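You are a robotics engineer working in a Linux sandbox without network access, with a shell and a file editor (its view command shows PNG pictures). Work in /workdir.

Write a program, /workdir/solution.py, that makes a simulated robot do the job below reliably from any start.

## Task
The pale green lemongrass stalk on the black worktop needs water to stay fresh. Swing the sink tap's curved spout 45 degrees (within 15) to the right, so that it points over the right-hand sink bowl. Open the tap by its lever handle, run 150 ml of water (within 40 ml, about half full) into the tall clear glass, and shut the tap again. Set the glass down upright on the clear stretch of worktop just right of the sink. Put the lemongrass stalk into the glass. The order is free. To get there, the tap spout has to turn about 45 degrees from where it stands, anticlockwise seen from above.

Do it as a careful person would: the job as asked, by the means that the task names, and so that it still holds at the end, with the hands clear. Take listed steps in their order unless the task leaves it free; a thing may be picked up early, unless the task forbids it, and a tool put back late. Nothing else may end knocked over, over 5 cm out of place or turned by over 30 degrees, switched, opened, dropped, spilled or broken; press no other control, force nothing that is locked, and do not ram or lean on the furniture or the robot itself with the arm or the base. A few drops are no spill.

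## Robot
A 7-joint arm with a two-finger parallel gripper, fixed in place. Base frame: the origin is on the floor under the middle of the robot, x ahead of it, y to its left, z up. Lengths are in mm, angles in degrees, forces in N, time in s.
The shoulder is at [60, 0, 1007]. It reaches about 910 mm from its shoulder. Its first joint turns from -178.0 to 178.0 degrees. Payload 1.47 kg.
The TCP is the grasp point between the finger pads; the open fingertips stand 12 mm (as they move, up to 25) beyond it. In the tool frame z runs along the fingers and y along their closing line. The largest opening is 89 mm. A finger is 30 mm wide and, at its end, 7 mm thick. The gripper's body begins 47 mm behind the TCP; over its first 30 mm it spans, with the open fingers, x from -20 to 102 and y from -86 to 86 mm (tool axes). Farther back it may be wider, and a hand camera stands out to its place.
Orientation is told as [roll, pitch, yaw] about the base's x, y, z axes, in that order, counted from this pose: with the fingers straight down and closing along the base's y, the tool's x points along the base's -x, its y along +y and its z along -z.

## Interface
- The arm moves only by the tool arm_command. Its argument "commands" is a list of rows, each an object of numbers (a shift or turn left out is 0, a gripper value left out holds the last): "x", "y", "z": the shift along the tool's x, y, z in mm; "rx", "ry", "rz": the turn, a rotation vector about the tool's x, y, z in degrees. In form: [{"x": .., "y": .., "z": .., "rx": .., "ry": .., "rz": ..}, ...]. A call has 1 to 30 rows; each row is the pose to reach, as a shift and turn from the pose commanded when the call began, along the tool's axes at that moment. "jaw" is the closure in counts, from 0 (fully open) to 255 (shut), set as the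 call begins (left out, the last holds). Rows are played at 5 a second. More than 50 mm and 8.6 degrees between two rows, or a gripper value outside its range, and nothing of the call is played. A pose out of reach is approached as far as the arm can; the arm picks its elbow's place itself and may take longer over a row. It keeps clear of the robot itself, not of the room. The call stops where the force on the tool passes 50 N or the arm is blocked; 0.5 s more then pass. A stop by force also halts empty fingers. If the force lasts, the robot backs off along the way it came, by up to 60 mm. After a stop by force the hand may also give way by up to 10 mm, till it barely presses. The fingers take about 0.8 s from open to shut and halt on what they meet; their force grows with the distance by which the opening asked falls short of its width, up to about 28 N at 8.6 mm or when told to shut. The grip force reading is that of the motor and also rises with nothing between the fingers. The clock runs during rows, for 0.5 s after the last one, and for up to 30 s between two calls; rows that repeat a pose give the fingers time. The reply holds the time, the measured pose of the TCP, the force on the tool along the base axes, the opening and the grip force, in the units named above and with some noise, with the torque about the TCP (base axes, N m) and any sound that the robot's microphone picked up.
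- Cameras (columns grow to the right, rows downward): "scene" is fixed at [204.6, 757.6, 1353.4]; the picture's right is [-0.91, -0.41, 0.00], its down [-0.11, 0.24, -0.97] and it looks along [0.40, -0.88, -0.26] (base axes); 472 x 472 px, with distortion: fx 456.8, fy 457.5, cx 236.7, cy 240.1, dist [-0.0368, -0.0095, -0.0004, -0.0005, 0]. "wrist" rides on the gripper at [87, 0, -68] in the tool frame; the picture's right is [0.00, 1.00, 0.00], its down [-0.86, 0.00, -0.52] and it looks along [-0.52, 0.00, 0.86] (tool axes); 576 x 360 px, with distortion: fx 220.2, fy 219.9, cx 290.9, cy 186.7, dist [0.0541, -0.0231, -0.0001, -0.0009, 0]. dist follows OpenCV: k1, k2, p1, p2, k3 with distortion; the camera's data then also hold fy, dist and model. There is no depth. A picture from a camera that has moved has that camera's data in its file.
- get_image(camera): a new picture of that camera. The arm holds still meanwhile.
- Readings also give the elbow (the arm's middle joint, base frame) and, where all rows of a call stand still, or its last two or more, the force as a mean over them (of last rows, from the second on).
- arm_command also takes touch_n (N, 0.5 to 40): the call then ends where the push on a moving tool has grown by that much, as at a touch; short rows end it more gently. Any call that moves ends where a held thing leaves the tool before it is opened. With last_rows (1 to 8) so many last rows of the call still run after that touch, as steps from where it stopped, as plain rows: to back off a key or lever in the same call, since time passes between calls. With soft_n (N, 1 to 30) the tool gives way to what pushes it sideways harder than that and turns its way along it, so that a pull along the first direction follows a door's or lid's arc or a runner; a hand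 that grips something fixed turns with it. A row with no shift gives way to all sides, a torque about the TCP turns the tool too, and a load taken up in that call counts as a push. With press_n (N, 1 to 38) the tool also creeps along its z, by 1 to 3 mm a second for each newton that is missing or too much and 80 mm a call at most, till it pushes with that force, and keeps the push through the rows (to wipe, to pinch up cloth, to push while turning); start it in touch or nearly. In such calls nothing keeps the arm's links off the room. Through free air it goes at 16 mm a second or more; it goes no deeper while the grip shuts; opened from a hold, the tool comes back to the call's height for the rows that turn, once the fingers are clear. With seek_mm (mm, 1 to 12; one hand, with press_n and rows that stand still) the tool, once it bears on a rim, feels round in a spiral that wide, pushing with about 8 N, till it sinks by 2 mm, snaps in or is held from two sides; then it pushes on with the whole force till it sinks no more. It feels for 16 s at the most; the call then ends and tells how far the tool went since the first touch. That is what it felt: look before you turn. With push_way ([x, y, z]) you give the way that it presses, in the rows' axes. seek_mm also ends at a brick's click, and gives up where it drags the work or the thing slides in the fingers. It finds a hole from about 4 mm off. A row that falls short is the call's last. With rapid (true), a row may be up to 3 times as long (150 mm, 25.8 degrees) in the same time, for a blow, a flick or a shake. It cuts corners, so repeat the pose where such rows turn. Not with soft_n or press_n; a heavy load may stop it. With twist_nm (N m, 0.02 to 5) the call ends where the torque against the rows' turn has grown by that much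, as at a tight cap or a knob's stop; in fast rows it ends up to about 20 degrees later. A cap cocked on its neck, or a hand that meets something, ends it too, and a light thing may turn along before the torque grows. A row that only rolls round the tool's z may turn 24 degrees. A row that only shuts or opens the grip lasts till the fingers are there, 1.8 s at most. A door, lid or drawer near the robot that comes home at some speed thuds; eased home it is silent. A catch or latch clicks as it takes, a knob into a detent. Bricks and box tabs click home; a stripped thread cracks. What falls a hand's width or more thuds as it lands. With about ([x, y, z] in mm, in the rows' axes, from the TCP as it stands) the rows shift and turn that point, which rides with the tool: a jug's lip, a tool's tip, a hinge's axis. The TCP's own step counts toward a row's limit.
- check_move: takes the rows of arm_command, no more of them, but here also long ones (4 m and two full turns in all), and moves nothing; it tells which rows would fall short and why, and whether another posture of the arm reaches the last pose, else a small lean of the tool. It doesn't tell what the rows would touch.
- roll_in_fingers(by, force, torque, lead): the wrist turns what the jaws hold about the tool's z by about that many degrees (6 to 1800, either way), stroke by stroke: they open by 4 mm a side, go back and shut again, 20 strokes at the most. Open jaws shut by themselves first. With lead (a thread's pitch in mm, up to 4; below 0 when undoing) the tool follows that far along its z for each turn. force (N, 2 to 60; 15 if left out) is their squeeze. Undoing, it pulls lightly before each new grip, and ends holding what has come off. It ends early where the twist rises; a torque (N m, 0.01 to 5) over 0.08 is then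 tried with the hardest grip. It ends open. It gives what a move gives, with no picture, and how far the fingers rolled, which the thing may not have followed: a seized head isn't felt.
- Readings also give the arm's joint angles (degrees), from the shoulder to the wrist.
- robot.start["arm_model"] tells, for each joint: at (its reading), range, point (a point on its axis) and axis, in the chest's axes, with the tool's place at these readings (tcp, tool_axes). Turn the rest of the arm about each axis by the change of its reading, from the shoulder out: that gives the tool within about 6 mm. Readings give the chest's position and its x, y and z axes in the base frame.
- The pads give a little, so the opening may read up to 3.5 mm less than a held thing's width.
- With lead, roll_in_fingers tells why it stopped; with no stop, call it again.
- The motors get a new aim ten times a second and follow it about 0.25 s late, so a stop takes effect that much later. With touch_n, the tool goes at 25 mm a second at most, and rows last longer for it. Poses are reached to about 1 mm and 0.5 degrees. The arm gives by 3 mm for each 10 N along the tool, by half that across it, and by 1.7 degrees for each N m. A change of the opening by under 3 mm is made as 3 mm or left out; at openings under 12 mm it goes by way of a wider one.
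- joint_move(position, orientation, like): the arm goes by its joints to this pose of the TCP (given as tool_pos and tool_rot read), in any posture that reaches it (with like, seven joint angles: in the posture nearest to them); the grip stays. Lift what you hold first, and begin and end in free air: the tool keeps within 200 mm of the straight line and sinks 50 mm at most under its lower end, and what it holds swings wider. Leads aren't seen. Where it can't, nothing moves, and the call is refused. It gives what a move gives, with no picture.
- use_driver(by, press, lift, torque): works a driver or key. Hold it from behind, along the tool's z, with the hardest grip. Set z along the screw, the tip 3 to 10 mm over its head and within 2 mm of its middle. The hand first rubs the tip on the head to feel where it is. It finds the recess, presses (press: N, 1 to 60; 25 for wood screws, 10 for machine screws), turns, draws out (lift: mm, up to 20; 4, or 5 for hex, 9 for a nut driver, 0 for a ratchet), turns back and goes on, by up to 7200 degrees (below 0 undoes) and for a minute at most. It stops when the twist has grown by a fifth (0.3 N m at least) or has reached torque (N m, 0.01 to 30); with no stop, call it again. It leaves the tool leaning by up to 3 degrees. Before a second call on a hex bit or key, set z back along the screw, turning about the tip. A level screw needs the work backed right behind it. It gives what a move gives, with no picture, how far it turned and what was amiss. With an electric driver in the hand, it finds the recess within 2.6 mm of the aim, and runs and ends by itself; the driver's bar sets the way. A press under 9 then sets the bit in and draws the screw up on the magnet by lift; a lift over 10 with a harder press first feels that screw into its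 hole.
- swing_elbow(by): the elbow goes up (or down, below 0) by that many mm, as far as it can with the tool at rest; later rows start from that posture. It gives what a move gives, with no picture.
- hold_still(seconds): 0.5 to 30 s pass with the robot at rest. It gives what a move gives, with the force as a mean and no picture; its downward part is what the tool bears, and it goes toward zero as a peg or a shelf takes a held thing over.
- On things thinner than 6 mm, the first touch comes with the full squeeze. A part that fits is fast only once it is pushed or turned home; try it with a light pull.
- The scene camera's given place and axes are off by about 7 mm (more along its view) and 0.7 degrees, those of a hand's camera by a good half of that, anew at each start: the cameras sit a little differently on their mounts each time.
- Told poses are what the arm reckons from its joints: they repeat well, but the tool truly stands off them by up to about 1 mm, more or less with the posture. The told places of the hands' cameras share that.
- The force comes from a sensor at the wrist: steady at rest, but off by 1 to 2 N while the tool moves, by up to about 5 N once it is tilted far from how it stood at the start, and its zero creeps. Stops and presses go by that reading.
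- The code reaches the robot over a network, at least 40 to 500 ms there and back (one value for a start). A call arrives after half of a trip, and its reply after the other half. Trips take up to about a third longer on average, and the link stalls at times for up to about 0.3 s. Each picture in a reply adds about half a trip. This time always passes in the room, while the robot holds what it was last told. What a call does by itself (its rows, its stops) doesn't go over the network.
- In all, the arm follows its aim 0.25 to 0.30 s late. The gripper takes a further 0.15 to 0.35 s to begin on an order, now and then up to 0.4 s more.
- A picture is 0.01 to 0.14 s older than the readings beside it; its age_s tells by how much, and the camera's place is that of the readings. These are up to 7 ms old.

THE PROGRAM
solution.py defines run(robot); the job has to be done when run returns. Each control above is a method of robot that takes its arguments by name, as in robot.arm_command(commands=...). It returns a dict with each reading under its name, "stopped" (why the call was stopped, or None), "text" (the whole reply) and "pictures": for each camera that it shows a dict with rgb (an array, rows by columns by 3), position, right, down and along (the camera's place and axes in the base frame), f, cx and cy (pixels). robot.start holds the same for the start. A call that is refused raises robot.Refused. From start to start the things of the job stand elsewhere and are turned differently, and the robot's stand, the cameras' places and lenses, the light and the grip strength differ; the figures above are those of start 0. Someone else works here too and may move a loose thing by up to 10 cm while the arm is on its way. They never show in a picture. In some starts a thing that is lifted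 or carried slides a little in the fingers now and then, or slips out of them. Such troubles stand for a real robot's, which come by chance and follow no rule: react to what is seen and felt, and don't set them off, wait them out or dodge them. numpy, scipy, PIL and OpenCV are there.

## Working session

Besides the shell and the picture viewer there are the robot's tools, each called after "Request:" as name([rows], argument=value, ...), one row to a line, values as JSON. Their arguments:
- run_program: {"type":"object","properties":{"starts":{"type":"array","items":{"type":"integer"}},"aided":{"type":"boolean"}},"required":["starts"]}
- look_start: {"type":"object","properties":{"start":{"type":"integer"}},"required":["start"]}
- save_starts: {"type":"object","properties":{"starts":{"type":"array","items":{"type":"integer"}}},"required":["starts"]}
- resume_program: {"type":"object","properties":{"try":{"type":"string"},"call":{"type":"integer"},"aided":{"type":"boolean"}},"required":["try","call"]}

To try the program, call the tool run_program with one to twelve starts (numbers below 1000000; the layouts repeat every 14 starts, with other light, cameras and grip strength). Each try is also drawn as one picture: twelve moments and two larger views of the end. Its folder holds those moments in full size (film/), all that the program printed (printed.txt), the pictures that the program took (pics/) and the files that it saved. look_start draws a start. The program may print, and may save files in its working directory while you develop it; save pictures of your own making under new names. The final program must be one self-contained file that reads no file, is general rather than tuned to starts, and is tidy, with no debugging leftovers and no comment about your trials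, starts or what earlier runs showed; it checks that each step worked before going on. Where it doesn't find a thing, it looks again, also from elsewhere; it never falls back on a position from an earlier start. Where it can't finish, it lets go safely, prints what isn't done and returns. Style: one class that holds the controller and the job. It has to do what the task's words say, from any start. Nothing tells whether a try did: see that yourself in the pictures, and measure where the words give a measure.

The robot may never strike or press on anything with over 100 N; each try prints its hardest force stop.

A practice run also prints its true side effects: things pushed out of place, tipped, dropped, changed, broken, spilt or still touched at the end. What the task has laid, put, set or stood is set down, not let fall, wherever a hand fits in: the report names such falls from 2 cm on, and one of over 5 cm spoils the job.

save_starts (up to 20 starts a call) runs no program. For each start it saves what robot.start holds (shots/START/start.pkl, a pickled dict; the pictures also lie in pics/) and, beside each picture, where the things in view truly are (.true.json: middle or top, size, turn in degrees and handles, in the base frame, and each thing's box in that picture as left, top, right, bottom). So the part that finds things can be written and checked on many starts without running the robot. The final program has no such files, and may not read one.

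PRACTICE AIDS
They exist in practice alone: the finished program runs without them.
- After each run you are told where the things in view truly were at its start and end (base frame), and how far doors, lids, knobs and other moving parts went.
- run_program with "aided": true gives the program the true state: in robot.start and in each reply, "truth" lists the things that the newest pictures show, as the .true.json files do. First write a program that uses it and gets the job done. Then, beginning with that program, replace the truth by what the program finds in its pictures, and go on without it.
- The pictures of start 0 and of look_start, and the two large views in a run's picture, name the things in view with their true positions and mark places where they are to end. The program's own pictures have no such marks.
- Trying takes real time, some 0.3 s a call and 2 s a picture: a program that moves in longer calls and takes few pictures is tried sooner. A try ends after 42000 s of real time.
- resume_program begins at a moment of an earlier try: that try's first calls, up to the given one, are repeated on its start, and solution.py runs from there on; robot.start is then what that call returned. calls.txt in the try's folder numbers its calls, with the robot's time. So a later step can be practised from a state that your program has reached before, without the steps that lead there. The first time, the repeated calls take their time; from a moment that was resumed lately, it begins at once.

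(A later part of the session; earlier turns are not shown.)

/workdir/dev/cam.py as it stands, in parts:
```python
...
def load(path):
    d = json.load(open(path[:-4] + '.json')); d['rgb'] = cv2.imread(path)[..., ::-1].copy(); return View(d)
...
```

View /workdir/tmp/m.png

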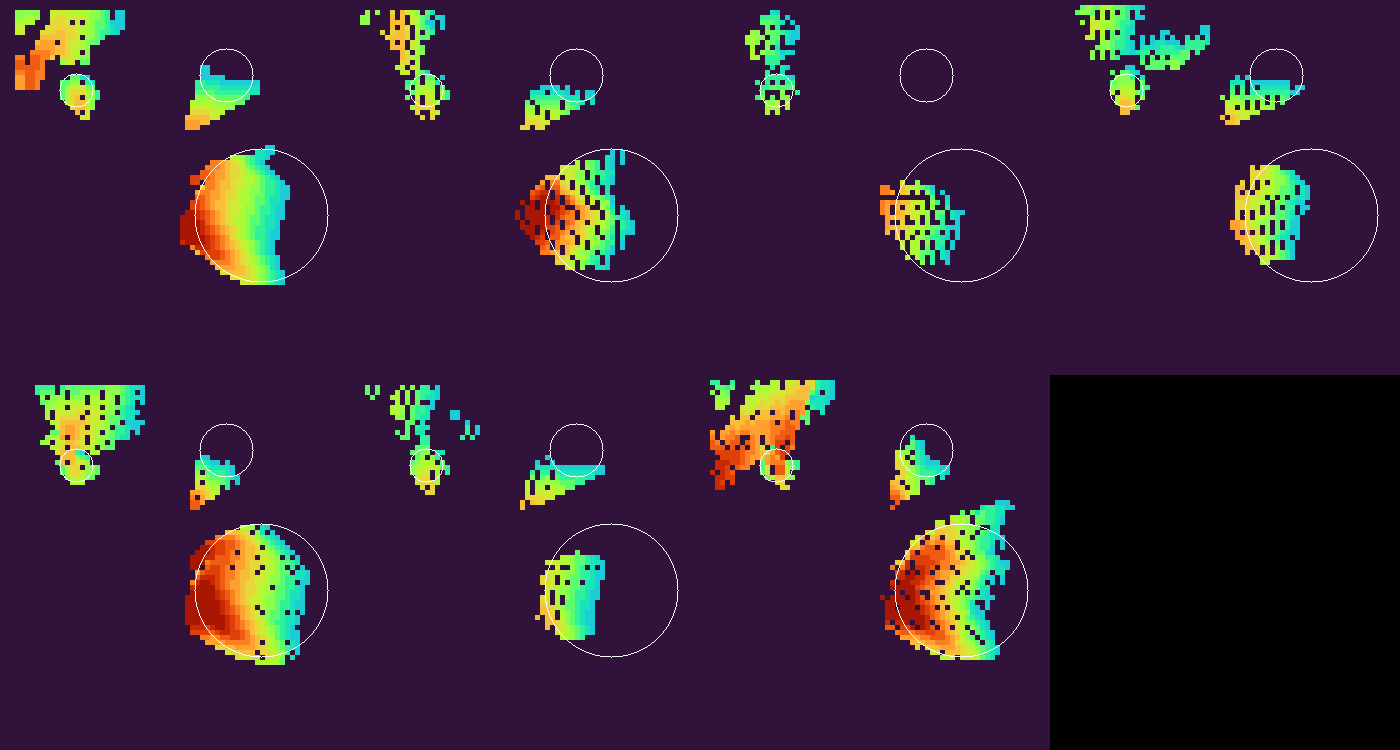

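```bash
cd /workdir && ls -la . dev runs && cat dev/main.py
```

```text
.:
total 40
drwxr-xr-x  8 agent agent 4096 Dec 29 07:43 .
drwxr-xr-x 22 root  root  4096 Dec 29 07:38 ..
drwxr-xr-x  2 agent agent 4096 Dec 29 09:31 dev
drwxr-xr-x  2 agent agent 4096 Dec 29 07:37 pics
drwxr-xr-x 18 agent agent 4096 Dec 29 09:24 runs
drwxr-xr-x 16 agent agent 4096 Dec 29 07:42 shots
-rw-r--r--  1 agent agent 5642 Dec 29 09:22 solution.py
drwxr-xr-x  3 agent agent 4096 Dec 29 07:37 start0
drwxr-xr-x  2 agent agent 4096 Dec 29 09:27 tmp

dev:
total 68
drwxr-xr-x 2 agent agent  4096 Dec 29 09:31 .
drwxr-xr-x 8 agent agent  4096 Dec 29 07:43 ..
-rw-r--r-- 1 agent agent  4944 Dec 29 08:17 base.py
-rw-r--r-- 1 agent agent  3688 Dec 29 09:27 cal.py
-rw-r--r-- 1 agent agent  2113 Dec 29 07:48 cam.py
-rw-r--r-- 1 agent agent   698 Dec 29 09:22 e1.py
-rw-r--r-- 1 agent agent  2062 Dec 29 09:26 fing.py
-rw-r--r-- 1 agent agent 22262 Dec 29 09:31 main.py
-rw-r--r-- 1 agent agent   695 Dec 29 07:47 mont.py
-rw-r--r-- 1 agent agent   416 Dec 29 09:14 t1.py
-rw-r--r-- 1 agent agent  2778 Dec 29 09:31 test_see.py

runs:
total 72
drwxr-xr-x 18 agent agent 4096 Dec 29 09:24 .
drwxr-xr-x  8 agent agent 4096 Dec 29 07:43 ..
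drwxr-xr-x  3 agent agent 4096 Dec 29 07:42 002_start1
drwxr-xr-x  4 agent agent 4096 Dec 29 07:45 003_start0
drwxr-xr-x  4 agent agent 4096 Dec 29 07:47 004_start0
drwxr-xr-x  4 agent agent 4096 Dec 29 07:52 005_start0
drwxr-xr-x  4 agent agent 4096 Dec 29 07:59 006_start0
drwxr-xr-x  4 agent agent 4096 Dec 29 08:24 007_start0
drwxr-xr-x  4 agent agent 4096 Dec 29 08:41 008_start0
drwxr-xr-x  4 agent agent 4096 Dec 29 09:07 009_start0
drwxr-xr-x  4 agent agent 4096 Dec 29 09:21 010_start0
drwxr-xr-x  4 agent agent 4096 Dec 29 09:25 011_start0
drwxr-xr-x  4 agent agent 4096 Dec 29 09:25 011_start1
drwxr-xr-x  4 agent agent 4096 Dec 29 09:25 011_start2
drwxr-xr-x  4 agent agent 4096 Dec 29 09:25 011_start3
drwxr-xr-x  4 agent agent 4096 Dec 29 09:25 011_start4
drwxr-xr-x  4 agent agent 4096 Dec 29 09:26 011_start5
drwxr-xr-x  4 agent agent 4096 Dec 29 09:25 011_start6
"""Swing the tap's spout, half fill the glass, set it on the worktop and stand the lemongrass in it.

Lengths are in mm, angles in degrees, forces in N. The hand is posed by its TCP, a heading (the side its
camera is on, seen from above) and a tilt (how far the fingers lean that way from straight down).
"""
import itertools

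import cv2
import numpy as np
from scipy import ndimage, optimize
from scipy.spatial import cKDTree
from scipy.spatial.transform import Rotation

UP = np.array([0.0, 0.0, 1.0])
TOOL_DOWN = np.diag([-1.0, 1.0, -1.0])

# The arm and the hand.
SHOULDER = np.array([60.0, 0.0, 1007.0])
WRIST_BEHIND, WRIST_ASIDE, WRIST_REACH = 247.0, 76.0, 640.0
WRIST_TURN = 167.0
OPEN = 88.8

# The sink unit, measured from the tap's axis: x toward the wall, y to the left.
WORKTOP_Z, BOWL_Z = 870.0, 700.0
SINK_X, SINK_Y, SINK_Z = (-459.4, 49.2), (-540.0, 376.0), 871.3
BOWL_X, BOWL_Y = (-420.0, -50.0), (-500.0, -90.0)
WORKTOP_FRONT = -530.0
STRETCH_MIDDLE, STRETCH_HALF = (-310.0, -732.0), (130.0, 100.0)
SPOUT_RADIUS, SPOUT_GRIP_Z, SPOUT_WIDTH, ARCH_Z = 190.0, 1110.0, 26.0, 1137.0
LEVER_Y, LEVER_AXIS_Z, LEVER_GRIP, LEVER_ARM, LEVER_WIDTH = -65.0, 922.0, 78.0, 88.0, 12.0
FLOW_PER_DEGREE, LEVER_PLAY = 2.75, 4.0

# The glass (its bright rings as radius and height) and the stalk.
GLASS_HEIGHT, GLASS_RADIUS, GLASS_FLOOR = 125.0, 36.0, 12.0
GLASS_RINGS = ((34.8, 123.7), (27.8, 10.5))
STALK_LENGTH, STALK_WIDTH = 220.0, 13.0

# The job.
SPOUT_GOAL, WATER_GOAL = 49.0, 150.0
GLASS_GRIP_DEPTH = 20.0
STALK_ELEVATION = 76.0


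class Trouble(Exception):
    """A step did not work."""


def level(heading):
    """The level unit vector of a heading."""
    a = np.radians(heading)
    return np.stack([np.cos(a), np.sin(a), 0.0 * a], -1)


def at_height(point, z):
    return np.array([point[0], point[1], z], float)


def bearing(point):
    """The heading from the shoulder to a point."""
    return float(np.degrees(np.arctan2(point[1] - SHOULDER[1], point[0] - SHOULDER[0])))


def tool_axes(heading, tilt):
    """The tool's x, y and z as columns."""
    turn = Rotation.from_euler("yz", [tilt, heading + 180.0], degrees=True)
    return turn.as_matrix() @ TOOL_DOWN


def reachable(point, heading, tilt):
    fingers = tool_axes(heading, tilt)[:, 2]
    arm = point - WRIST_BEHIND * fingers - SHOULDER
    along = arm @ fingers
    return np.hypot(np.linalg.norm(arm - along * fingers) - WRIST_ASIDE, along) < WRIST_REACH


def within_reach(point, heading, tilt):
    """The point, drawn in toward the shoulder as far as is needed to reach it."""
    point = np.array(point, float)
    for _ in range(100):
        if reachable(point, heading, tilt):
            break
        point = point - 4.0 * level(bearing(point))
    return point


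def fingertip(opening):
    """How far the fingertips stand beyond the TCP."""
    return 24.5 - 13.0 * (opening / OPEN) ** 2.4


def hand_points(opening):
    """Points on the outside of the fingers, the gripper, its camera and the wrist, in the tool frame."""
    half = opening / 2
    knuckle = 52.0 + 0.77 * half
    boxes = [((-15, 15), (-half - 14, half + 14), (-25, 0, fingertip(opening))),
             ((-7, 7), (-knuckle, knuckle), (-65, -45)),
             ((-26, 0, 26), (-50, 0, 50), (-50, -100)),
             ((-58,), (-20, 20), (-85, -125)),
             ((60, 85, 110), (-22, 22), (-68, -105)),
             ((-40, 0, 40), (-42, 0, 42), (-150, -200, -250))]
    return np.array([p for box in boxes for p in itertools.product(*box)], float)


def sample(image, pixels):
    """An image's values at pixel places of any shape."""
    flat = np.clip(pixels, -9, 9999).reshape(-1, 2).astype(np.float32)
    count = len(flat)
    flat = np.resize(flat, (-(-count // 1024), 1024, 2))
    values = cv2.remap(image, flat, None, cv2.INTER_LINEAR, borderMode=cv2.BORDER_CONSTANT)
    return values.reshape(-1, *image.shape[2:])[:count].reshape(pixels.shape[:-1] + image.shape[2:])


def plane(middle, half, step, z):
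    """A square grid of points at a height."""
    ticks = np.arange(-half, half + step / 2, step)
    x, y = np.meshgrid(middle[0] + ticks, middle[1] + ticks, indexing="ij")
    return np.stack([x, y, np.full_like(x, z)], -1)


class LemongrassJob:
    """The controller and the job."""

    def __init__(self, robot):
        self.robot = robot
        self.reading = robot.start
        self.pos = np.array(robot.start["tool_pos"], float)
        self.heading, self.tilt = None, 0.0
        self.mount = np.zeros(6)
        self.balance = np.ones(3, np.float32)
        self.sink = None
        self.views = []
        self.clutter = np.empty((0, 3))
        self.glass = None
        self.stalk = None
        self.held = None

    # ------------------------------------------------------------------ seeing

    def picture(self, shot):
        """A wrist picture with its camera, the tool's pose and a mask of what the hand does not hide."""
        tool = Rotation.from_euler("xyz", self.reading["tool_rot"], degrees=True).as_matrix() @ TOOL_DOWN
        view = {"rgb": np.asarray(shot["rgb"], np.float32), "origin": np.array(shot["position"], float),
                "axes": np.array([shot["right"], shot["down"], shot["along"]], float),
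                "focal": np.array([shot["f"], shot.get("fy", shot["f"])]), "centre": np.array([shot["cx"], shot["cy"]]),
                "dist": np.array(shot.get("dist", np.zeros(5)), float),
                "tcp": np.array(self.reading["tool_pos"], float), "tool": tool, "opening": self.reading["gripper_width"]}
        view["grey"] = view["rgb"].mean(2)
        self.mask_hand(view)
        return view

    def look(self):
        return self.picture(self.robot.get_image(camera="wrist")["pictures"]["wrist"])

    def mask_hand(self, view, margin=2.0):
        half = view["opening"] / 2
        clear = np.ones(view["grey"].shape, np.float32)
        tip = fingertip(view["opening"]) + margin
        for side in (-1, 1):
            finger = itertools.product((-16, 16), (side * (half - margin), side * (half + 12 + margin)), (tip, -25))
            knuckle = itertools.product((-16, 16), (side * (half - 12), side * (half + 45)), (-20, -45))
            for part in (finger, knuckle):
                corners = self.project(view, view["tcp"] + np.array(list(part), float) @ view["tool"].T)
                cv2.fillConvexPoly(clear, cv2.convexHull(corners.astype(np.int32)), 0.0)
        view["clear"] = clear

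    def project(self, view, points, mount=None):
        """Pixel places of points, seen by the camera as it truly sits on its mount."""
        mount = self.mount if mount is None else mount
        origin = view["origin"] + mount[:3] @ view["axes"]
        axes = Rotation.from_rotvec(mount[3:], degrees=True).as_matrix().T @ view["axes"]
        seen = (points - origin) @ axes.T
        depth = np.maximum(seen[..., 2], 1.0)
        x, y = seen[..., 0] / depth, seen[..., 1] / depth
        k1, k2, p1, p2, k3 = view["dist"]
        r2 = np.minimum(x * x + y * y, 2.6)
        bend = 1 + r2 * (k1 + r2 * (k2 + r2 * k3))
        bent = np.stack([x * bend + p2 * r2 + 2 * x * (p1 * y + p2 * x) * (r2 < 2.6),
                         y * bend + p1 * r2 + 2 * y * (p1 * y + p2 * x) * (r2 < 2.6)], -1)
        return bent * view["focal"] + view["centre"]

    def colours(self, view, points):
        """White-balanced colours at points, and whether the picture shows each."""
        pixels = self.project(view, points)
        return sample(view["rgb"], pixels) * self.balance, sample(view["clear"], pixels) > 0.99

    def place(self, x, y, z, sink=None):
        """Base-frame points from places measured along the sink unit."""
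        sink = self.sink if sink is None else sink
        x, y, z = np.broadcast_arrays(x, y, z)
        return (np.array([sink[0], sink[1], 0.0]) + x[..., None] * level(sink[2])
                + y[..., None] * level(sink[2] + 90) + z[..., None] * UP)

    def along_sink(self, points):
        """The x and y of base-frame points along the sink unit."""
        offset = points - at_height(self.sink, 0.0)
        return offset @ level(self.sink[2]), offset @ level(self.sink[2] + 90)

    def sink_edges(self, sink):
        """Points on the sink's outline, the edges' directions, and the ways to their bright side."""
        xs, ys = np.linspace(SINK_X[0] + 35, SINK_X[1] - 35, 24), np.linspace(SINK_Y[0] + 35, SINK_Y[1] - 35, 36)
        sides = [(SINK_X[0], ys, 0), (SINK_X[1], ys, 180), (xs, SINK_Y[0], 90), (xs, SINK_Y[1], 270)]
        points = [self.place(x, y, SINK_Z, sink) for x, y, _ in sides]
        inward = np.concatenate([np.tile(level(sink[2] + side[2]), (len(p), 1)) for side, p in zip(sides, points)])
        return np.concatenate(points), np.cross(inward, UP), inward

    @staticmethod
    def finger_edges(view):
        """The same for the outline of the open fingers."""
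        inner = view["opening"] / 2
        edges = []
        for side in (-1, 1):
            edges += [((15.1, side * (inner + y), 10.8), (0, 1, 0), (0, 0, 1)) for y in np.linspace(3, 6, 5)]
            edges += [((x, side * inner, 10.9), (1, 0, 0), (0, -side, 0)) for x in np.linspace(-11, 11, 8)]
            edges += [((-14.2, side * inner, z), (0, 0, 1), (0, -side, 0)) for z in np.linspace(-16, 7, 8)]
            edges += [((15.1, side * (inner + 7.3), z), (0, 0, 1), (0, side, 0)) for z in np.linspace(-3, 9, 8)]
        points, along, bright = np.array(edges, float).transpose(1, 0, 2) @ view["tool"].T
        return points + view["tcp"], along, bright

    def match_edges(self, view, edges, span):
        """For each point of an outline: whether a dark-to-bright step is near it, its pixel, and its normal."""
        points, along, bright = edges
        pixels = self.project(view, points)
        tangent = self.project(view, points + along) - pixels
        normal = tangent[:, ::-1] * [1, -1] / (np.linalg.norm(tangent, axis=1, keepdims=True) + 1e-9)
        normal *= np.sign(((self.project(view, points + bright) - pixels) * normal).sum(1, keepdims=True))
        steps = np.arange(-span, span + 0.01, 0.25)
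        trials = pixels[:, None] + steps[:, None] * normal[:, None]
        rise = sample(view["grey"], trials + normal[:, None]) - sample(view["grey"], trials - normal[:, None])
        rise = ndimage.gaussian_filter1d(rise, 2, axis=1)
        best = rise.argmax(1)
        inside = ((pixels > span + 2) & (pixels < np.array(view["grey"].shape[::-1]) - span - 3)).all(1)
        found = inside & (rise.max(1) > 15) & (best > 0) & (best < len(steps) - 1)
        return found, trials[np.arange(len(best)), best], normal

    def calibrate_on_fingers(self):
        """A first guess of the camera's shift on its mount, from where the dark fingers show."""
        ticks = np.arange(-16.0, 16.1, 2.0)
        shifts = np.array(list(itertools.product(ticks, repeat=3)))
        score = 0.0
        for view in self.views:
            points, _, bright = self.finger_edges(view)
            moved = points - (shifts @ view["axes"])[:, None]
            outside, inside = (sample(view["grey"], self.project(view, moved + gap * bright, np.zeros(6)))
                               for gap in (1.5, -1.5))
            score = score + np.clip(outside - inside, -60, 150).mean(1)
        self.mount = np.r_[shifts[score.argmax()], 0.0, 0.0, 0.0]
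        for view in self.views:
            self.mask_hand(view)

    def search_sink(self):
        """The rough place and turn of the sink, whose steel outline is bright on the black worktop."""
        step, best = 5.0, (0.0, None)
        for turn in np.arange(-12.0, 12.1, 1.5):
            x, y = np.meshgrid(np.arange(-50, 1300, step), np.arange(-900, 1100, step), indexing="ij")
            grid = self.place(x, y, SINK_Z, (0.0, 0.0, turn))
            length, width = round((SINK_X[1] - SINK_X[0]) / step), round((SINK_Y[1] - SINK_Y[0]) / step)
            score = 0.0
            for view in self.views:
                rgb, shown = self.colours(view, grid)
                light = np.log(rgb.mean(2) + 10)
                for axis, (size, other) in enumerate(((length, width), (width, length))):
                    rise = np.clip(np.roll(light, -2, axis) - np.roll(light, 2, axis), -0.7, 0.7)
                    rise = rise * np.roll(shown, -2, axis) * np.roll(shown, 2, axis)
                    side = other * ndimage.uniform_filter1d(rise, other, 1 - axis, mode="constant", origin=-(other // 2))
                    score = score + side - np.roll(side, -size, axis)
            score = score[:-length, :-width] / (1.4 * (length + width) * len(self.views))
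            i, j = np.unravel_index(score.argmax(), score.shape)
            if score[i, j] > best[0]:
                tap = self.place(x[i, j] - SINK_X[0], y[i, j] - SINK_Y[0], 0.0, (0.0, 0.0, turn))
                best = (score[i, j], np.array([tap[0], tap[1], turn]))
        return best[1] if best[0] > 0.25 else None

    def fit_sink(self):
        """Fit the sink's place and the camera's mount together; tells whether the outline truly fits."""
        fingers = [self.finger_edges(view) for view in self.views]
        for span in (7.0, 4.0, 2.5, 2.5):
            marks = []
            for view, finger in zip(self.views, fingers):
                outline = self.sink_edges(self.sink)
                found, pixels, normal = self.match_edges(view, outline, span)
                found &= sample(view["clear"], self.project(view, outline[0])) > 0.99
                marks.append((view, None, found, pixels, normal))
                marks.append((view, finger[0], *self.match_edges(view, finger, span)))

            def misfit(guess):
                outline = self.sink_edges(guess[6:])[0]
                errors = [((self.project(view, outline if points is None else points, guess[:6]) - pixels) * normal).sum(1)[found]
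                          for view, points, found, pixels, normal in marks]
                return np.concatenate(errors + [guess[:6] * [0.1, 0.1, 0.1, 1.5, 1.5, 1.5]])

            fit = optimize.least_squares(misfit, np.r_[self.mount, self.sink], loss="cauchy", f_scale=0.7, diff_step=None)
            self.mount, self.sink = fit.x[:6], fit.x[6:]
        for view in self.views:
            self.mask_hand(view)
        steel = [self.colours(view, self.place(-12.0, np.linspace(-400, -130, 40), SINK_Z)) for view in self.views]
        steel = np.concatenate([rgb[shown] for rgb, shown in steel]) / self.balance
        if len(steel):
            tint = np.median(steel / steel.mean(1, keepdims=True).clip(1), axis=0)
            self.balance = (1 / tint).astype(np.float32)
        return sum(found.sum() for _, points, found, _, _ in marks if points is None) > 80 and np.median(np.abs(fit.fun)) < 0.8

    def ring_scores(self, view, centres, radius):
        """How well a thin pale ring shows round each centre (0 to 1), and how much of it is in sight."""
        spokes = level(np.arange(0.0, 360.0, 10.0))
        gap = 2.0 + 1.6 * np.linalg.norm(centres.reshape(-1, 3).mean(0) - view["origin"]) / view["focal"][0]
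        ring, shown = self.colours(view, centres[..., None, :] + radius * spokes)
        contrast = np.inf
        for side in (-gap, gap):
            beside, also = self.colours(view, centres[..., None, :] + (radius + side) * spokes)
            step = ring - beside
            contrast = np.minimum(contrast, np.abs(step.mean(-1)) + 1.5 * np.abs(step[..., 1] - step[..., 0]))
            shown &= also
        pale = (ring[..., 1] > 70) & (ring[..., 1] > 1.02 * ring[..., 0]) & (ring[..., 2] > 0.85 * ring[..., 1])
        score = (np.tanh(contrast / 40) * pale * shown).sum(-1) / np.maximum(shown.sum(-1), len(spokes) / 2)
        return score, shown.mean(-1)

    def glass_scores(self, views, feet):
        total, weight = 0.0, 0.0
        for view in views:
            for (radius, height), share in zip(GLASS_RINGS, (1.0, 0.4)):
                score, shown = self.ring_scores(view, feet + height * UP, radius)
                total, weight = total + share * score, weight + share * (shown > 0.3)
        return total / np.maximum(weight, 1.0)

    def find_glass(self, views, near, spread):
        """The foot of the upright glass within spread of a place, or None."""
        feet = plane(near, spread, 3.0, near[2])
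        rough = 0.0
        for view in views:
            rgb, shown = self.colours(view, plane(near, spread + 45, 3.0, near[2] + GLASS_RINGS[0][1]))
            green = rgb[..., 1] + 2 * (rgb[..., 1] - rgb[..., 0]).clip(-30, 30)
            ridge = np.clip(green - ndimage.median_filter(green, 7), -10, 40) * shown
            ring = np.abs(np.linalg.norm(plane((0, 0), 45, 3.0, 0.0), axis=-1) - GLASS_RINGS[0][0]) < 2.0
            rough = rough + cv2.matchTemplate(ridge.astype(np.float32), ring.astype(np.float32), cv2.TM_CCORR)
        peaks = np.argwhere(rough == ndimage.maximum_filter(rough, 7))
        peaks = peaks[np.argsort(-rough[tuple(peaks.T)])[:10]]
        best, foot = 0.0, None
        for peak in peaks:
            guess = feet[tuple(peak)]
            for half, step in ((4.5, 1.5), (1.5, 0.5)):
                trials = plane(guess, half, step, near[2]).reshape(-1, 3)
                scores = self.glass_scores(views, trials)
                guess = trials[scores.argmax()]
            if scores.max() > best:
                best, foot = scores.max(), guess
        self.score = best
        return foot if best > 0.3 else None

    @staticmethod
    def stalk_coloured(rgb):
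        red, green, blue = np.moveaxis(rgb, -1, 0)
        return (green > 60) & (blue < 0.88 * green) & (red < 1.03 * green) & (red > 0.78 * green)

    def find_stalk(self, view, near, spread):
        """The thick and the thin end of the stalk where it lies in full sight, or None."""
        grid = plane(near, spread, 1.5, WORKTOP_Z + STALK_WIDTH / 2)
        rgb, shown = self.colours(view, grid)
        mask = self.stalk_coloured(ndimage.gaussian_filter(rgb, (0.8, 0.8, 0))) & shown
        mask = ndimage.binary_opening(mask & ~ndimage.binary_dilation(ndimage.binary_opening(mask, np.ones((15, 15))), iterations=4), np.ones((2, 2)))
        labels, count = ndimage.label(mask)
        sizes = np.bincount(labels.ravel())[1:]
        for label in np.argsort(-sizes)[:4]:
            points = grid[labels == label + 1]
            if len(points) < 120:
                break
            for _ in range(2):
                middle = points.mean(0)
                way = np.linalg.svd(points - middle, full_matrices=False)[2][0]
                offset = grid[mask] - middle
                points = grid[mask][(np.abs(offset @ np.cross(UP, way)) < 9) & (np.abs(offset @ way) < STALK_LENGTH)]
            ends = self.measure_stalk(view, middle, way)
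            if ends is not None:
                return ends
        return None

    def measure_stalk(self, view, middle, way):
        """The stalk's ends along a line, thick end first, if a stalk of the right length lies there."""
        along, across = np.arange(-STALK_LENGTH, STALK_LENGTH, 1.0), np.arange(-14.0, 14.1, 0.25)
        aside = np.cross(UP, way)
        rgb, shown = self.colours(view, middle + along[:, None, None] * way + across[:, None] * aside)
        core = np.abs(across) < 2.6
        on = self.stalk_coloured(ndimage.gaussian_filter1d(rgb[:, core].mean(1), 1.0, axis=0)) & shown[:, core].all(1)
        runs, count = ndimage.label(ndimage.binary_closing(on, np.ones(25)))
        if not count:
            return None
        rows = np.flatnonzero(runs == np.bincount(runs)[1:].argmax() + 1)
        if abs(len(rows) - STALK_LENGTH) > 14 or on[rows].mean() < 0.7:
            return None
        body = rows[10:-10]
        green = rgb[body, :, 1]
        plain = shown[body].all(1) & (green[:, [0, 10, -11, -1]].max(1) < 0.65 * green[:, core].mean(1))
        yellow = (green - rgb[body, :, 2]).clip(0)
        rise = ndimage.gaussian_filter1d(np.where(plain[:, None], green, 2 * yellow), (3.0), axis=1, order=1)
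        left, right = across[rise[:, across < 0].argmax(1)], across[across > 0][rise[:, across > 0].argmin(1)]
        use = plain if min(plain[:80].sum(), plain[-80:].sum()) > 25 else np.ones(len(body), bool)
        first, last = use & (np.arange(len(body)) < 80), use & (np.arange(len(body)) >= len(body) - 80)
        taper = np.median((right - left)[last]) - np.median((right - left)[first])
        line = np.polyfit([along[body][first].mean(), along[body][last].mean()],
                          [np.median((right + left)[first]) / 2, np.median((right + left)[last]) / 2], 1)
        stations = along[rows].mean() + np.array([-0.5, 0.5]) * STALK_LENGTH
        ends = middle + stations[:, None] * way + np.polyval(line, stations)[:, None] * aside
        self.taper, self.length = taper, len(rows)
        return ends[::-1] if taper > 0 else ends

    def map_clutter(self):
        """Points that things on the worktop may fill: those that no picture shows bare black worktop behind."""
        x, y, z = np.meshgrid(np.arange(WORKTOP_FRONT + 10, 110, 10.0), np.arange(SINK_Y[0] - 640, SINK_Y[0], 10.0),
                              np.arange(WORKTOP_Z + 30, WORKTOP_Z + 215, 12.0), indexing="ij")
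        points = self.place(x, y, z)
        bare, covered = np.zeros(x.shape, bool), np.zeros(x.shape, int)
        for view in self.views:
            rgb, shown = self.colours(view, points)
            rays = points - view["origin"]
            behind_x, behind_y = self.along_sink(view["origin"] + rays * (WORKTOP_Z - view["origin"][2]) / rays[..., 2:])
            shown &= (behind_x > WORKTOP_FRONT + 5) & (behind_y < SINK_Y[0] - 5)
            light = rgb.max(-1)
            dark = (light < 0.45 * np.percentile(view["grey"], 92)) & (light - rgb.min(-1) < 14 + 0.2 * light)
            bare |= shown & dark
            covered += shown & ~dark
        filled = ndimage.binary_opening(~bare & (covered >= 2), np.ones((2, 2, 2)))
        labels, _ = ndimage.label(filled)
        standing = np.setdiff1d(labels[:, :, :3], [0])
        points = points[np.isin(labels, standing)]
        if self.glass is not None:
            points = points[np.linalg.norm((points - self.glass)[:, :2], axis=1) > GLASS_RADIUS + 10]
        self.clutter = points
```

```bash
cd /workdir && cat dev/base.py && cat dev/test_see.py && cat dev/e1.py && cat dev/cam.py dev/mont.py
```

```text
import numpy as np, cv2, pickle, time
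from scipy.spatial.transform import Rotation as Rot
DOWN = np.diag([-1.0, 1.0, -1.0])
CAM_AT = np.array([87., 0, -68])
def rpy_to_R(r): return Rot.from_euler('xyz', r, degrees=True).as_matrix() @ DOWN
def R_to_rpy(R): return Rot.from_matrix(R @ DOWN.T).as_euler('xyz', degrees=True)
def ori(yaw=0., tilt=0., spin=0.):
    """fingers lean forward (heading yaw) by tilt from straight down; spin about tool z"""
    return (Rot.from_euler('z', yaw, degrees=True) * Rot.from_euler('y', -tilt, degrees=True)).as_matrix() @ DOWN @ Rot.from_euler('z', spin, degrees=True).as_matrix()
class Base:
    def __init__(s, robot):
        s.robot = robot; s.r = robot.start; s.sync(); s.n = 0; s.log = []
    def sync(s):
        s.p = np.array(s.r['tool_pos'], float); s.R = rpy_to_R(s.r['tool_rot'])
    def go(s, p=None, R=None, speed=45., turn=8., jaw=None, hold=0, **kw):
        p = s.p if p is None else np.array(p, float); R = s.R if R is None else R
        while True:
            d = s.R.T @ (p - s.p); w = Rot.from_matrix(s.R.T @ R).as_rotvec(degrees=True)
            n = int(max(1, np.ceil(np.linalg.norm(d) / speed), np.ceil(np.linalg.norm(w) / turn)))
            m = min(n, 30 - hold)
            rows = [dict(zip(('x','y','z','rx','ry','rz'), map(float, np.r_[d, w] * min(i, m) / n))) for i in range(1, m + 1 + hold)]
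            a = dict(commands=rows, **kw)
            if jaw is not None: a['jaw'] = int(jaw)
            s.r = s.robot.arm_command(**a)
            if s.r['stopped']:
                s.sync(); s.show('STOP'); return False
            s.p = s.p + s.R @ d * m / n; s.R = s.R @ Rot.from_rotvec(w * m / n, degrees=True).as_matrix()
            if m == n: return True
    def jmove(s, p, R, like=None):
        a = dict(position=[float(v) for v in p], orientation=[float(v) for v in R_to_rpy(R)])
        if like is not None: a['like'] = [float(v) for v in like]
        s.r = s.robot.joint_move(**a); s.sync()
    def show(s, tag=''):
        print(tag, s.r['text'].replace('\n', ' | ').split('| chest')[0], '| stopped:', s.r['stopped'])
    def pic(s, cam='wrist'):
        r = s.robot.get_image(camera=cam)
        return r
class Arm:
    def __init__(s, start):
        m = start['arm_model']; C = np.array(start['chest axes']).T; c = np.array(start['chest position'])
        s.at = np.array(m['at']); s.lim = np.array(m['range'])
        s.pt = np.array(m['point']) @ C.T + c; s.ax = np.array(m['axis']) @ C.T
        s.ax /= np.linalg.norm(s.ax, axis=1)[:, None]
        s.tcp = C @ m['tcp'] + c; s.Rt = C @ np.array(m['tool_axes']).T
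    def fk(s, q):
        R = np.eye(3); t = np.zeros(3); P = []; A = []
        Rs = Rot.from_rotvec(s.ax * np.radians(np.asarray(q) - s.at)[:, None]).as_matrix()
        for i in range(7):
            P.append(R @ s.pt[i] + t); A.append(R @ s.ax[i])
            t = t + R @ (s.pt[i] - Rs[i] @ s.pt[i]); R = R @ Rs[i]
        return R @ s.tcp + t, R @ s.Rt, np.array(P), np.array(A)
    def ik(s, p, R, q0, it=60, bias=0.3):
        q = np.array(q0, float)
        for k in range(it):
            t, Rq, P, A = s.fk(q)
            e = np.r_[(p - t) / 300, Rot.from_matrix(R @ Rq.T).as_rotvec()]
            J = np.vstack([np.cross(A, t - P).T / 300, A.T])
            Ji = J.T @ np.linalg.inv(J @ J.T + 1e-3 * np.eye(6))
            z = np.zeros(7); z[2] = -np.radians(q[2]) * bias * (k < it - 10)
            dq = Ji @ e + (np.eye(7) - Ji @ J) @ z
            dq *= min(1, 0.3 / (np.abs(dq).max() + 1e-9))
            q = np.clip(q + np.degrees(dq), s.lim[:, 0] + 3, s.lim[:, 1] - 3)
        t, Rq, P, A = s.fk(q)
        return q, np.linalg.norm(p - t) + 5 * np.degrees(Rot.from_matrix(R @ Rq.T).magnitude()), P
    def best(s, p, R):
        p = np.array(p, float); az = np.degrees(np.arctan2(p[1], p[0] - 60)); out = []
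        for j6 in (90, 20, -40):
            for j7 in (-120, 0, 120):
                q, e, P = s.ik(p, R, [az, 0, 0, 70, 0, j6, j7])
                if e < 2 and abs(q[4]) < 110: out.append((abs(q[4]) + abs(q[2]) + .3 * abs(q[6]), q, P))
        return min(out, key=lambda a: a[0])[1:] if out else (None, None)
def jaw(w): return int(round(np.clip((88.8 - w) / 0.351, 0, 255)))
def st(b, tag):
    r = b.r; print(tag, r['t'], r['tool_pos'], r['contact_force'], r['gripper_width'], r['grasp_force'], r['joint angles'], [l[:90] for l in r['text'].split('\n') if l.split(':')[0] not in ('t','tool_pos','tool_rot','contact_force','ft_torque','gripper_width','grasp_force','joint angles','elbow','chest position','chest axes',"joints allow a turn about the tool's z of")])
def rows(b, pts, **kw):
    out = []
    for p, R in pts:
        out.append(dict(zip(('x','y','z','rx','ry','rz'), map(float, np.r_[b.R.T @ (p - b.p), Rot.from_matrix(b.R.T @ R).as_rotvec(degrees=True)]))))
    b.r = b.robot.arm_command(commands=out, **kw)
    if b.r['stopped']: b.sync()
    else: b.p, b.R = np.array(pts[-1][0], float), pts[-1][1]
import sys,glob,json,pickle,time
exec(open('dev/main.py').read())
np.set_printoptions(precision=1,suppress=True,linewidth=170)
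class Fake:
    def __init__(s,i): s.start=pickle.load(open(f'shots/{i}/start.pkl','rb'))
def shot(f):
    d=json.load(open(f[:-4]+'.json')); d['rgb']=cv2.imread(f)[...,::-1].copy(); return d
def view(job,f,opening=88.8):
    st=job.robot.start; w=st['pictures']['wrist']; R=Rotation.from_euler('xyz',st['tool_rot'],degrees=True).as_matrix()@TOOL_DOWN
    A0=np.array([w['right'],w['down'],w['along']])@R; o0=R.T@(w['position']-st['tool_pos'])
    d=shot(f); R1=Rotation.from_matrix(np.array([d['right'],d['down'],d['along']]).T@A0).as_matrix()
    job.reading=dict(tool_pos=np.array(d['position'])-R1@o0,tool_rot=Rotation.from_matrix(R1@TOOL_DOWN.T).as_euler('xyz',degrees=True),gripper_width=opening)
    return job.picture(d)
def setup(i,fs):
    job=LemongrassJob(Fake(i)); V=[job.picture(job.robot.start['pictures']['wrist'])]+[view(job,f) for f in fs]
    job.views=V[:2]; job.calibrate_on_fingers(); job.sink=job.search_sink(); job.rough=job.sink.copy(); job.fit_sink(); job.views=V; job.ok=job.fit_sink(); return job
if __name__=='__main__':
  cal=np.load('tmp/cal.npy')[15:].reshape(7,6); out=[]
  for i in range(7):
    t0=time.time(); T={t['name']:t for t in json.load(open(f'shots/{i}/pics/000_scene.true.json'))['things']}
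    job=setup(i,sorted(glob.glob(f'runs/011_start{i}/pics/*wrist.png'))[1:]); P=np.r_[T['tap spout']['pivot'][:2],0]
    print(i,'rough',job.rough-P,'fit',job.sink-P,job.ok,'mount err',job.mount-cal[i],job.balance*100,round(time.time()-t0,1))
    mid=job.place(*STRETCH_MIDDLE,WORKTOP_Z); G=at_height(T['tall glass']['centre'],870)
    s=''
    for vs in [job.views[2:]]+[[v] for v in job.views[2:]]:
        g=job.find_glass(vs,mid,360); s+=f'{None if g is None else (g-G)[:2]} {job.score:.2f}  '
    print('  glass',s,round(time.time()-t0,1)); S=T['lemongrass stalk']; s=''
    for v in job.views[2:]:
        e=job.find_stalk(v,mid,400)
        s+='None ' if e is None else f"{(e.mean(0)-S['centre'])[:2]} {(np.degrees(np.arctan2(*(e[1]-e[0])[1::-1]))-S['yaw']+180)%360-180:.1f} tp{abs(job.taper):.1f} L{job.length} | "
    print('  stalk',s); job.glass=G; job.map_clutter()
    H=np.zeros((75,70),np.uint8); x,y=job.along_sink(job.clutter)
    np.maximum.at(H,(((120-x)/10).astype(int),((SINK_Y[0]+20-y)/10).astype(int)),(job.clutter[:,2]-840).astype(np.uint8))
    im=cv2.applyColorMap(cv2.resize(H,None,fx=5,fy=5,interpolation=0),cv2.COLORMAP_TURBO)
    for c,r in(((-310,-1042),135),((-60,-672),35),((-30,-972),55)): cv2.circle(im,(int((SINK_Y[0]+20-c[1])/2),int((120-c[0])/2)),r//2,(255,255,255),1)
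    out.append(im)
  cv2.imwrite('tmp/m.png',np.vstack([np.hstack(out[:4]),np.hstack(out[4:]+[out[0]*0])]))
def run(robot):
    b = Base(robot); a = Arm(robot.start)
    def J(p, R):
        q, P = a.best(p, R); b.jmove(p, R, q); st(b, 'J')
    J([430, 60, 1200], ori(5, 42, 180)); b.pic()
    b.go([450, -300, 1200], ori(-10, 33, 180)); st(b, 'v2'); b.pic()
    b.go([330, -480, 1200], ori(-70, 28, 180)); st(b, 'v3'); b.pic()
    b.go([560, -480, 1200], ori(-45, 20, 180)); st(b, 'v4'); b.pic()
    b.go([500, -450, 1100], ori(-45, 25, 180))
    for d in (1.5, 5):
        out = []
        for i in range(8):
            p = b.p + [0, 0, d * (-1) ** i]
            rows(b, [(p, b.R)] * 4); out.append(b.r['mean force'][2])
        print('scatter', d, out, round(float(np.std(out, ddof=1)), 3), b.r['t'])
import numpy as np, cv2, json, pickle
class View:
    def __init__(s, d):
        s.rgb = np.asarray(d['rgb']); s.o = np.array(d['position'], float)
        s.A = np.array([d['right'], d['down'], d['along']], float)
        s.K = np.array([[d['f'], 0, d['cx']], [0, d.get('fy', d['f']), d['cy']], [0, 0, 1]], float)
        s.dist = np.array(d.get('dist', np.zeros(5)), float)
    def px(s, P):
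        c = (np.asarray(P, float) - s.o) @ s.A.T
        z = np.maximum(c[..., 2], 1e-3); x = c[..., 0] / z; y = c[..., 1] / z
        r2 = x * x + y * y; k1, k2, p1, p2, k3 = s.dist
        g = 1 + r2 * (k1 + r2 * (k2 + r2 * k3))
        u = s.K[0, 0] * (x * g + 2 * p1 * x * y + p2 * (r2 + 2 * x * x)) + s.K[0, 2]
        v = s.K[1, 1] * (y * g + p1 * (r2 + 2 * y * y) + 2 * p2 * x * y) + s.K[1, 2]
        bad = (c[..., 2] < 5) | (r2 > 2.6)
        return np.stack([np.where(bad, -1e4, u), np.where(bad, -1e4, v)], -1)
    def ray(s, uv):
        n = cv2.undistortPointsIter(np.asarray(uv, float).reshape(-1, 1, 2), s.K, s.dist, None, None, (3, 40, 1e-8))[:, 0]
        return np.c_[n, np.ones(len(n))] @ s.A
    def on(s, uv, z, axis=2):
        d = s.ray(uv); return s.o + d * ((z - s.o[axis]) / d[:, axis])[:, None]
    def ortho(s, x0, x1, y0, y1, z, step=1.):
        X, Y = np.meshgrid(np.arange(x1, x0, -step), np.arange(y1, y0, -step), indexing='ij')
        uv = s.px(np.stack([X, Y, np.full_like(X, z, dtype=float)], -1)).astype(np.float32)
        return cv2.remap(s.rgb, uv[..., 0], uv[..., 1], cv2.INTER_CUBIC)
def load(path):
    d = json.load(open(path[:-4] + '.json')); d['rgb'] = cv2.imread(path)[..., ::-1].copy(); return View(d)
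def grid(im, x0, x1, y0, y1, step, g=50):
    im = im.copy()
    for x in range(int(np.ceil(x0 / g) * g), x1, g):
        r = int((x1 - x) / step); im[r:r+1, ::4] = (255, 0, 0); cv2.putText(im, str(x), (0, r), 0, .35, (255, 255, 0))
    for y in range(int(np.ceil(y0 / g) * g), y1, g):
        c = int((y1 - y) / step); im[::4, c:c+1] = (255, 0, 0); cv2.putText(im, str(y), (c, 10), 0, .35, (255, 255, 0))
    return im
def save(p, im): cv2.imwrite(p, im[..., ::-1])
import sys, cv2, numpy as np, glob, os
def mont(files, out, cols=3, scale=1.0):
    ims=[cv2.imread(f) for f in files]
    ims=[cv2.resize(i,None,fx=scale,fy=scale,interpolation=cv2.INTER_AREA if scale<1 else cv2.INTER_CUBIC) for i in ims]
    h=max(i.shape[0] for i in ims); w=max(i.shape[1] for i in ims)
    rows=(len(ims)+cols-1)//cols
    M=np.zeros((rows*h,cols*w,3),np.uint8)
    for k,(i,f) in enumerate(zip(ims,files)):
        y,x=k//cols*h,k%cols*w; M[y:y+i.shape[0],x:x+i.shape[1]]=i
        cv2.putText(M,os.path.basename(f)[:-4],(x+3,y+14),0,0.45,(0,255,255),1)
    cv2.imwrite(out,M)
if __name__=='__main__':
    mont(sys.argv[4:],sys.argv[1],int(sys.argv[2]),float(sys.argv[3]))
```

View /workdir/start0/pics/000_scene.png

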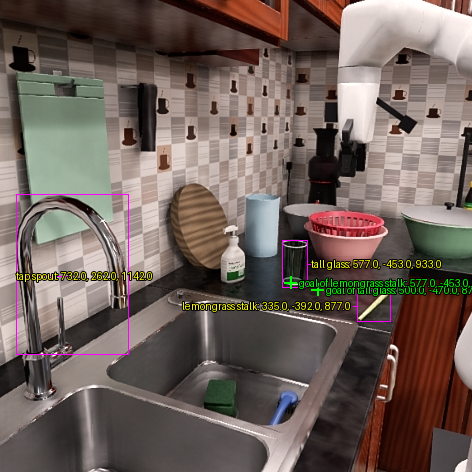

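```bash
cd /workdir && python3 dev/mont.py tmp/m.png 3 0.9 runs/011_start0/pics/*wrist.png runs/011_start2/pics/*wrist.png && ls runs/011_start0/pics runs/011_start0 && python3 - <<'E'
import json
for i in range(14):
    T={t['name']:t for t in json.load(open(f'shots/{i}/pics/000_scene.true.json'))['things']}
    P=T['tap spout']['pivot']
    g=T.get('tall glass'); s=T.get('lemongrass stalk')
    print(i,P,g and g['centre'],s and (s['centre'],s['yaw']))
print(json.dumps(T)[:3500])
E
```

```text
runs/011_start0:
calls.txt
film
film.png
pics
printed.txt
solution.py

runs/011_start0/pics:
000_scene.json
000_scene.png
000_wrist.json
000_wrist.png
002_wrist.json
002_wrist.png
005_wrist.json
005_wrist.png
007_wrist.json
007_wrist.png
009_wrist.json
009_wrist.png
0 [810.0, 262.0, 962.0] [577.0, -453.0, 933.0] ([335.0, -392.0, 877.0], 79.0)
1 [810.0, 212.0, 962.0] [529.0, -558.0, 933.0] ([355.0, -410.0, 877.0], 98.0)
2 [860.0, 212.0, 962.0] [598.0, -375.0, 933.0] ([393.0, -469.0, 877.0], 66.0)
3 [810.0, 212.0, 962.0] [650.0, -381.0, 933.0] ([447.0, -543.0, 877.0], 107.0)
4 [810.0, 312.0, 962.0] [620.0, -521.0, 933.0] ([359.0, -322.0, 877.0], -128.0)
5 [810.0, 212.0, 962.0] [352.0, -625.0, 933.0] ([518.0, -537.0, 877.0], -169.0)
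6 [810.0, 312.0, 962.0] [651.0, -507.0, 933.0] ([440.0, -446.0, 877.0], 155.0)
7 [860.0, 262.0, 962.0] [619.0, -337.0, 933.0] ([413.0, -445.0, 877.0], 8.0)
8 [760.0, 262.0, 962.0] [450.0, -417.0, 933.0] ([441.0, -588.0, 877.0], -175.0)
9 [810.0, 212.0, 962.0] [471.0, -415.0, 933.0] ([327.0, -580.0, 877.0], -97.0)
10 [810.0, 212.0, 962.0] [536.0, -426.0, 933.0] ([363.0, -639.0, 877.0], 172.0)
11 [810.0, 212.0, 962.0] [662.0, -395.0, 933.0] ([425.0, -576.0, 877.0], 10.0)
12 [760.0, 212.0, 962.0] [594.0, -554.0, 933.0] ([402.0, -574.0, 877.0], 31.0)
13 [810.0, 262.0, 962.0] [566.0, -563.0, 933.0] ([478.0, -353.0, 878.0], -56.0)
{"tap spout": {"name": "tap spout", "centre": [732.0, 262.0, 1142.0], "handles": [[620.0, 262.0, 1106.0]], "moves": "turns", "axis": [0.0, 0.0, 1.0], "pivot": [810.0, 262.0, 962.0], "now": 0.0, "shut_open": [0.0, 60.0], "box": [170, 120, 227, 197]}, "tall glass": {"name": "tall glass", "centre": [566.0, -563.0, 933.0], "size": [72.0, 72.0, 125.0], "yaw": 79.0, "tilt": 0, "foot_top_z": [870.0, 995.0], "box": [356, 313, 402, 388]}, "worktop beside the sink": {"name": "worktop beside the sink", "top": [500.0, -470.0, 870.0], "size": [300.0, 360.0], "yaw": -90.0}, "lemongrass stalk": {"name": "lemongrass stalk", "centre": [478.0, -353.0, 878.0], "size": [220.0, 13.0, 13.0], "yaw": -56.0, "tilt": 1, "foot_top_z": [870.0, 887.0], "box": [218, 323, 317, 350]}}
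```

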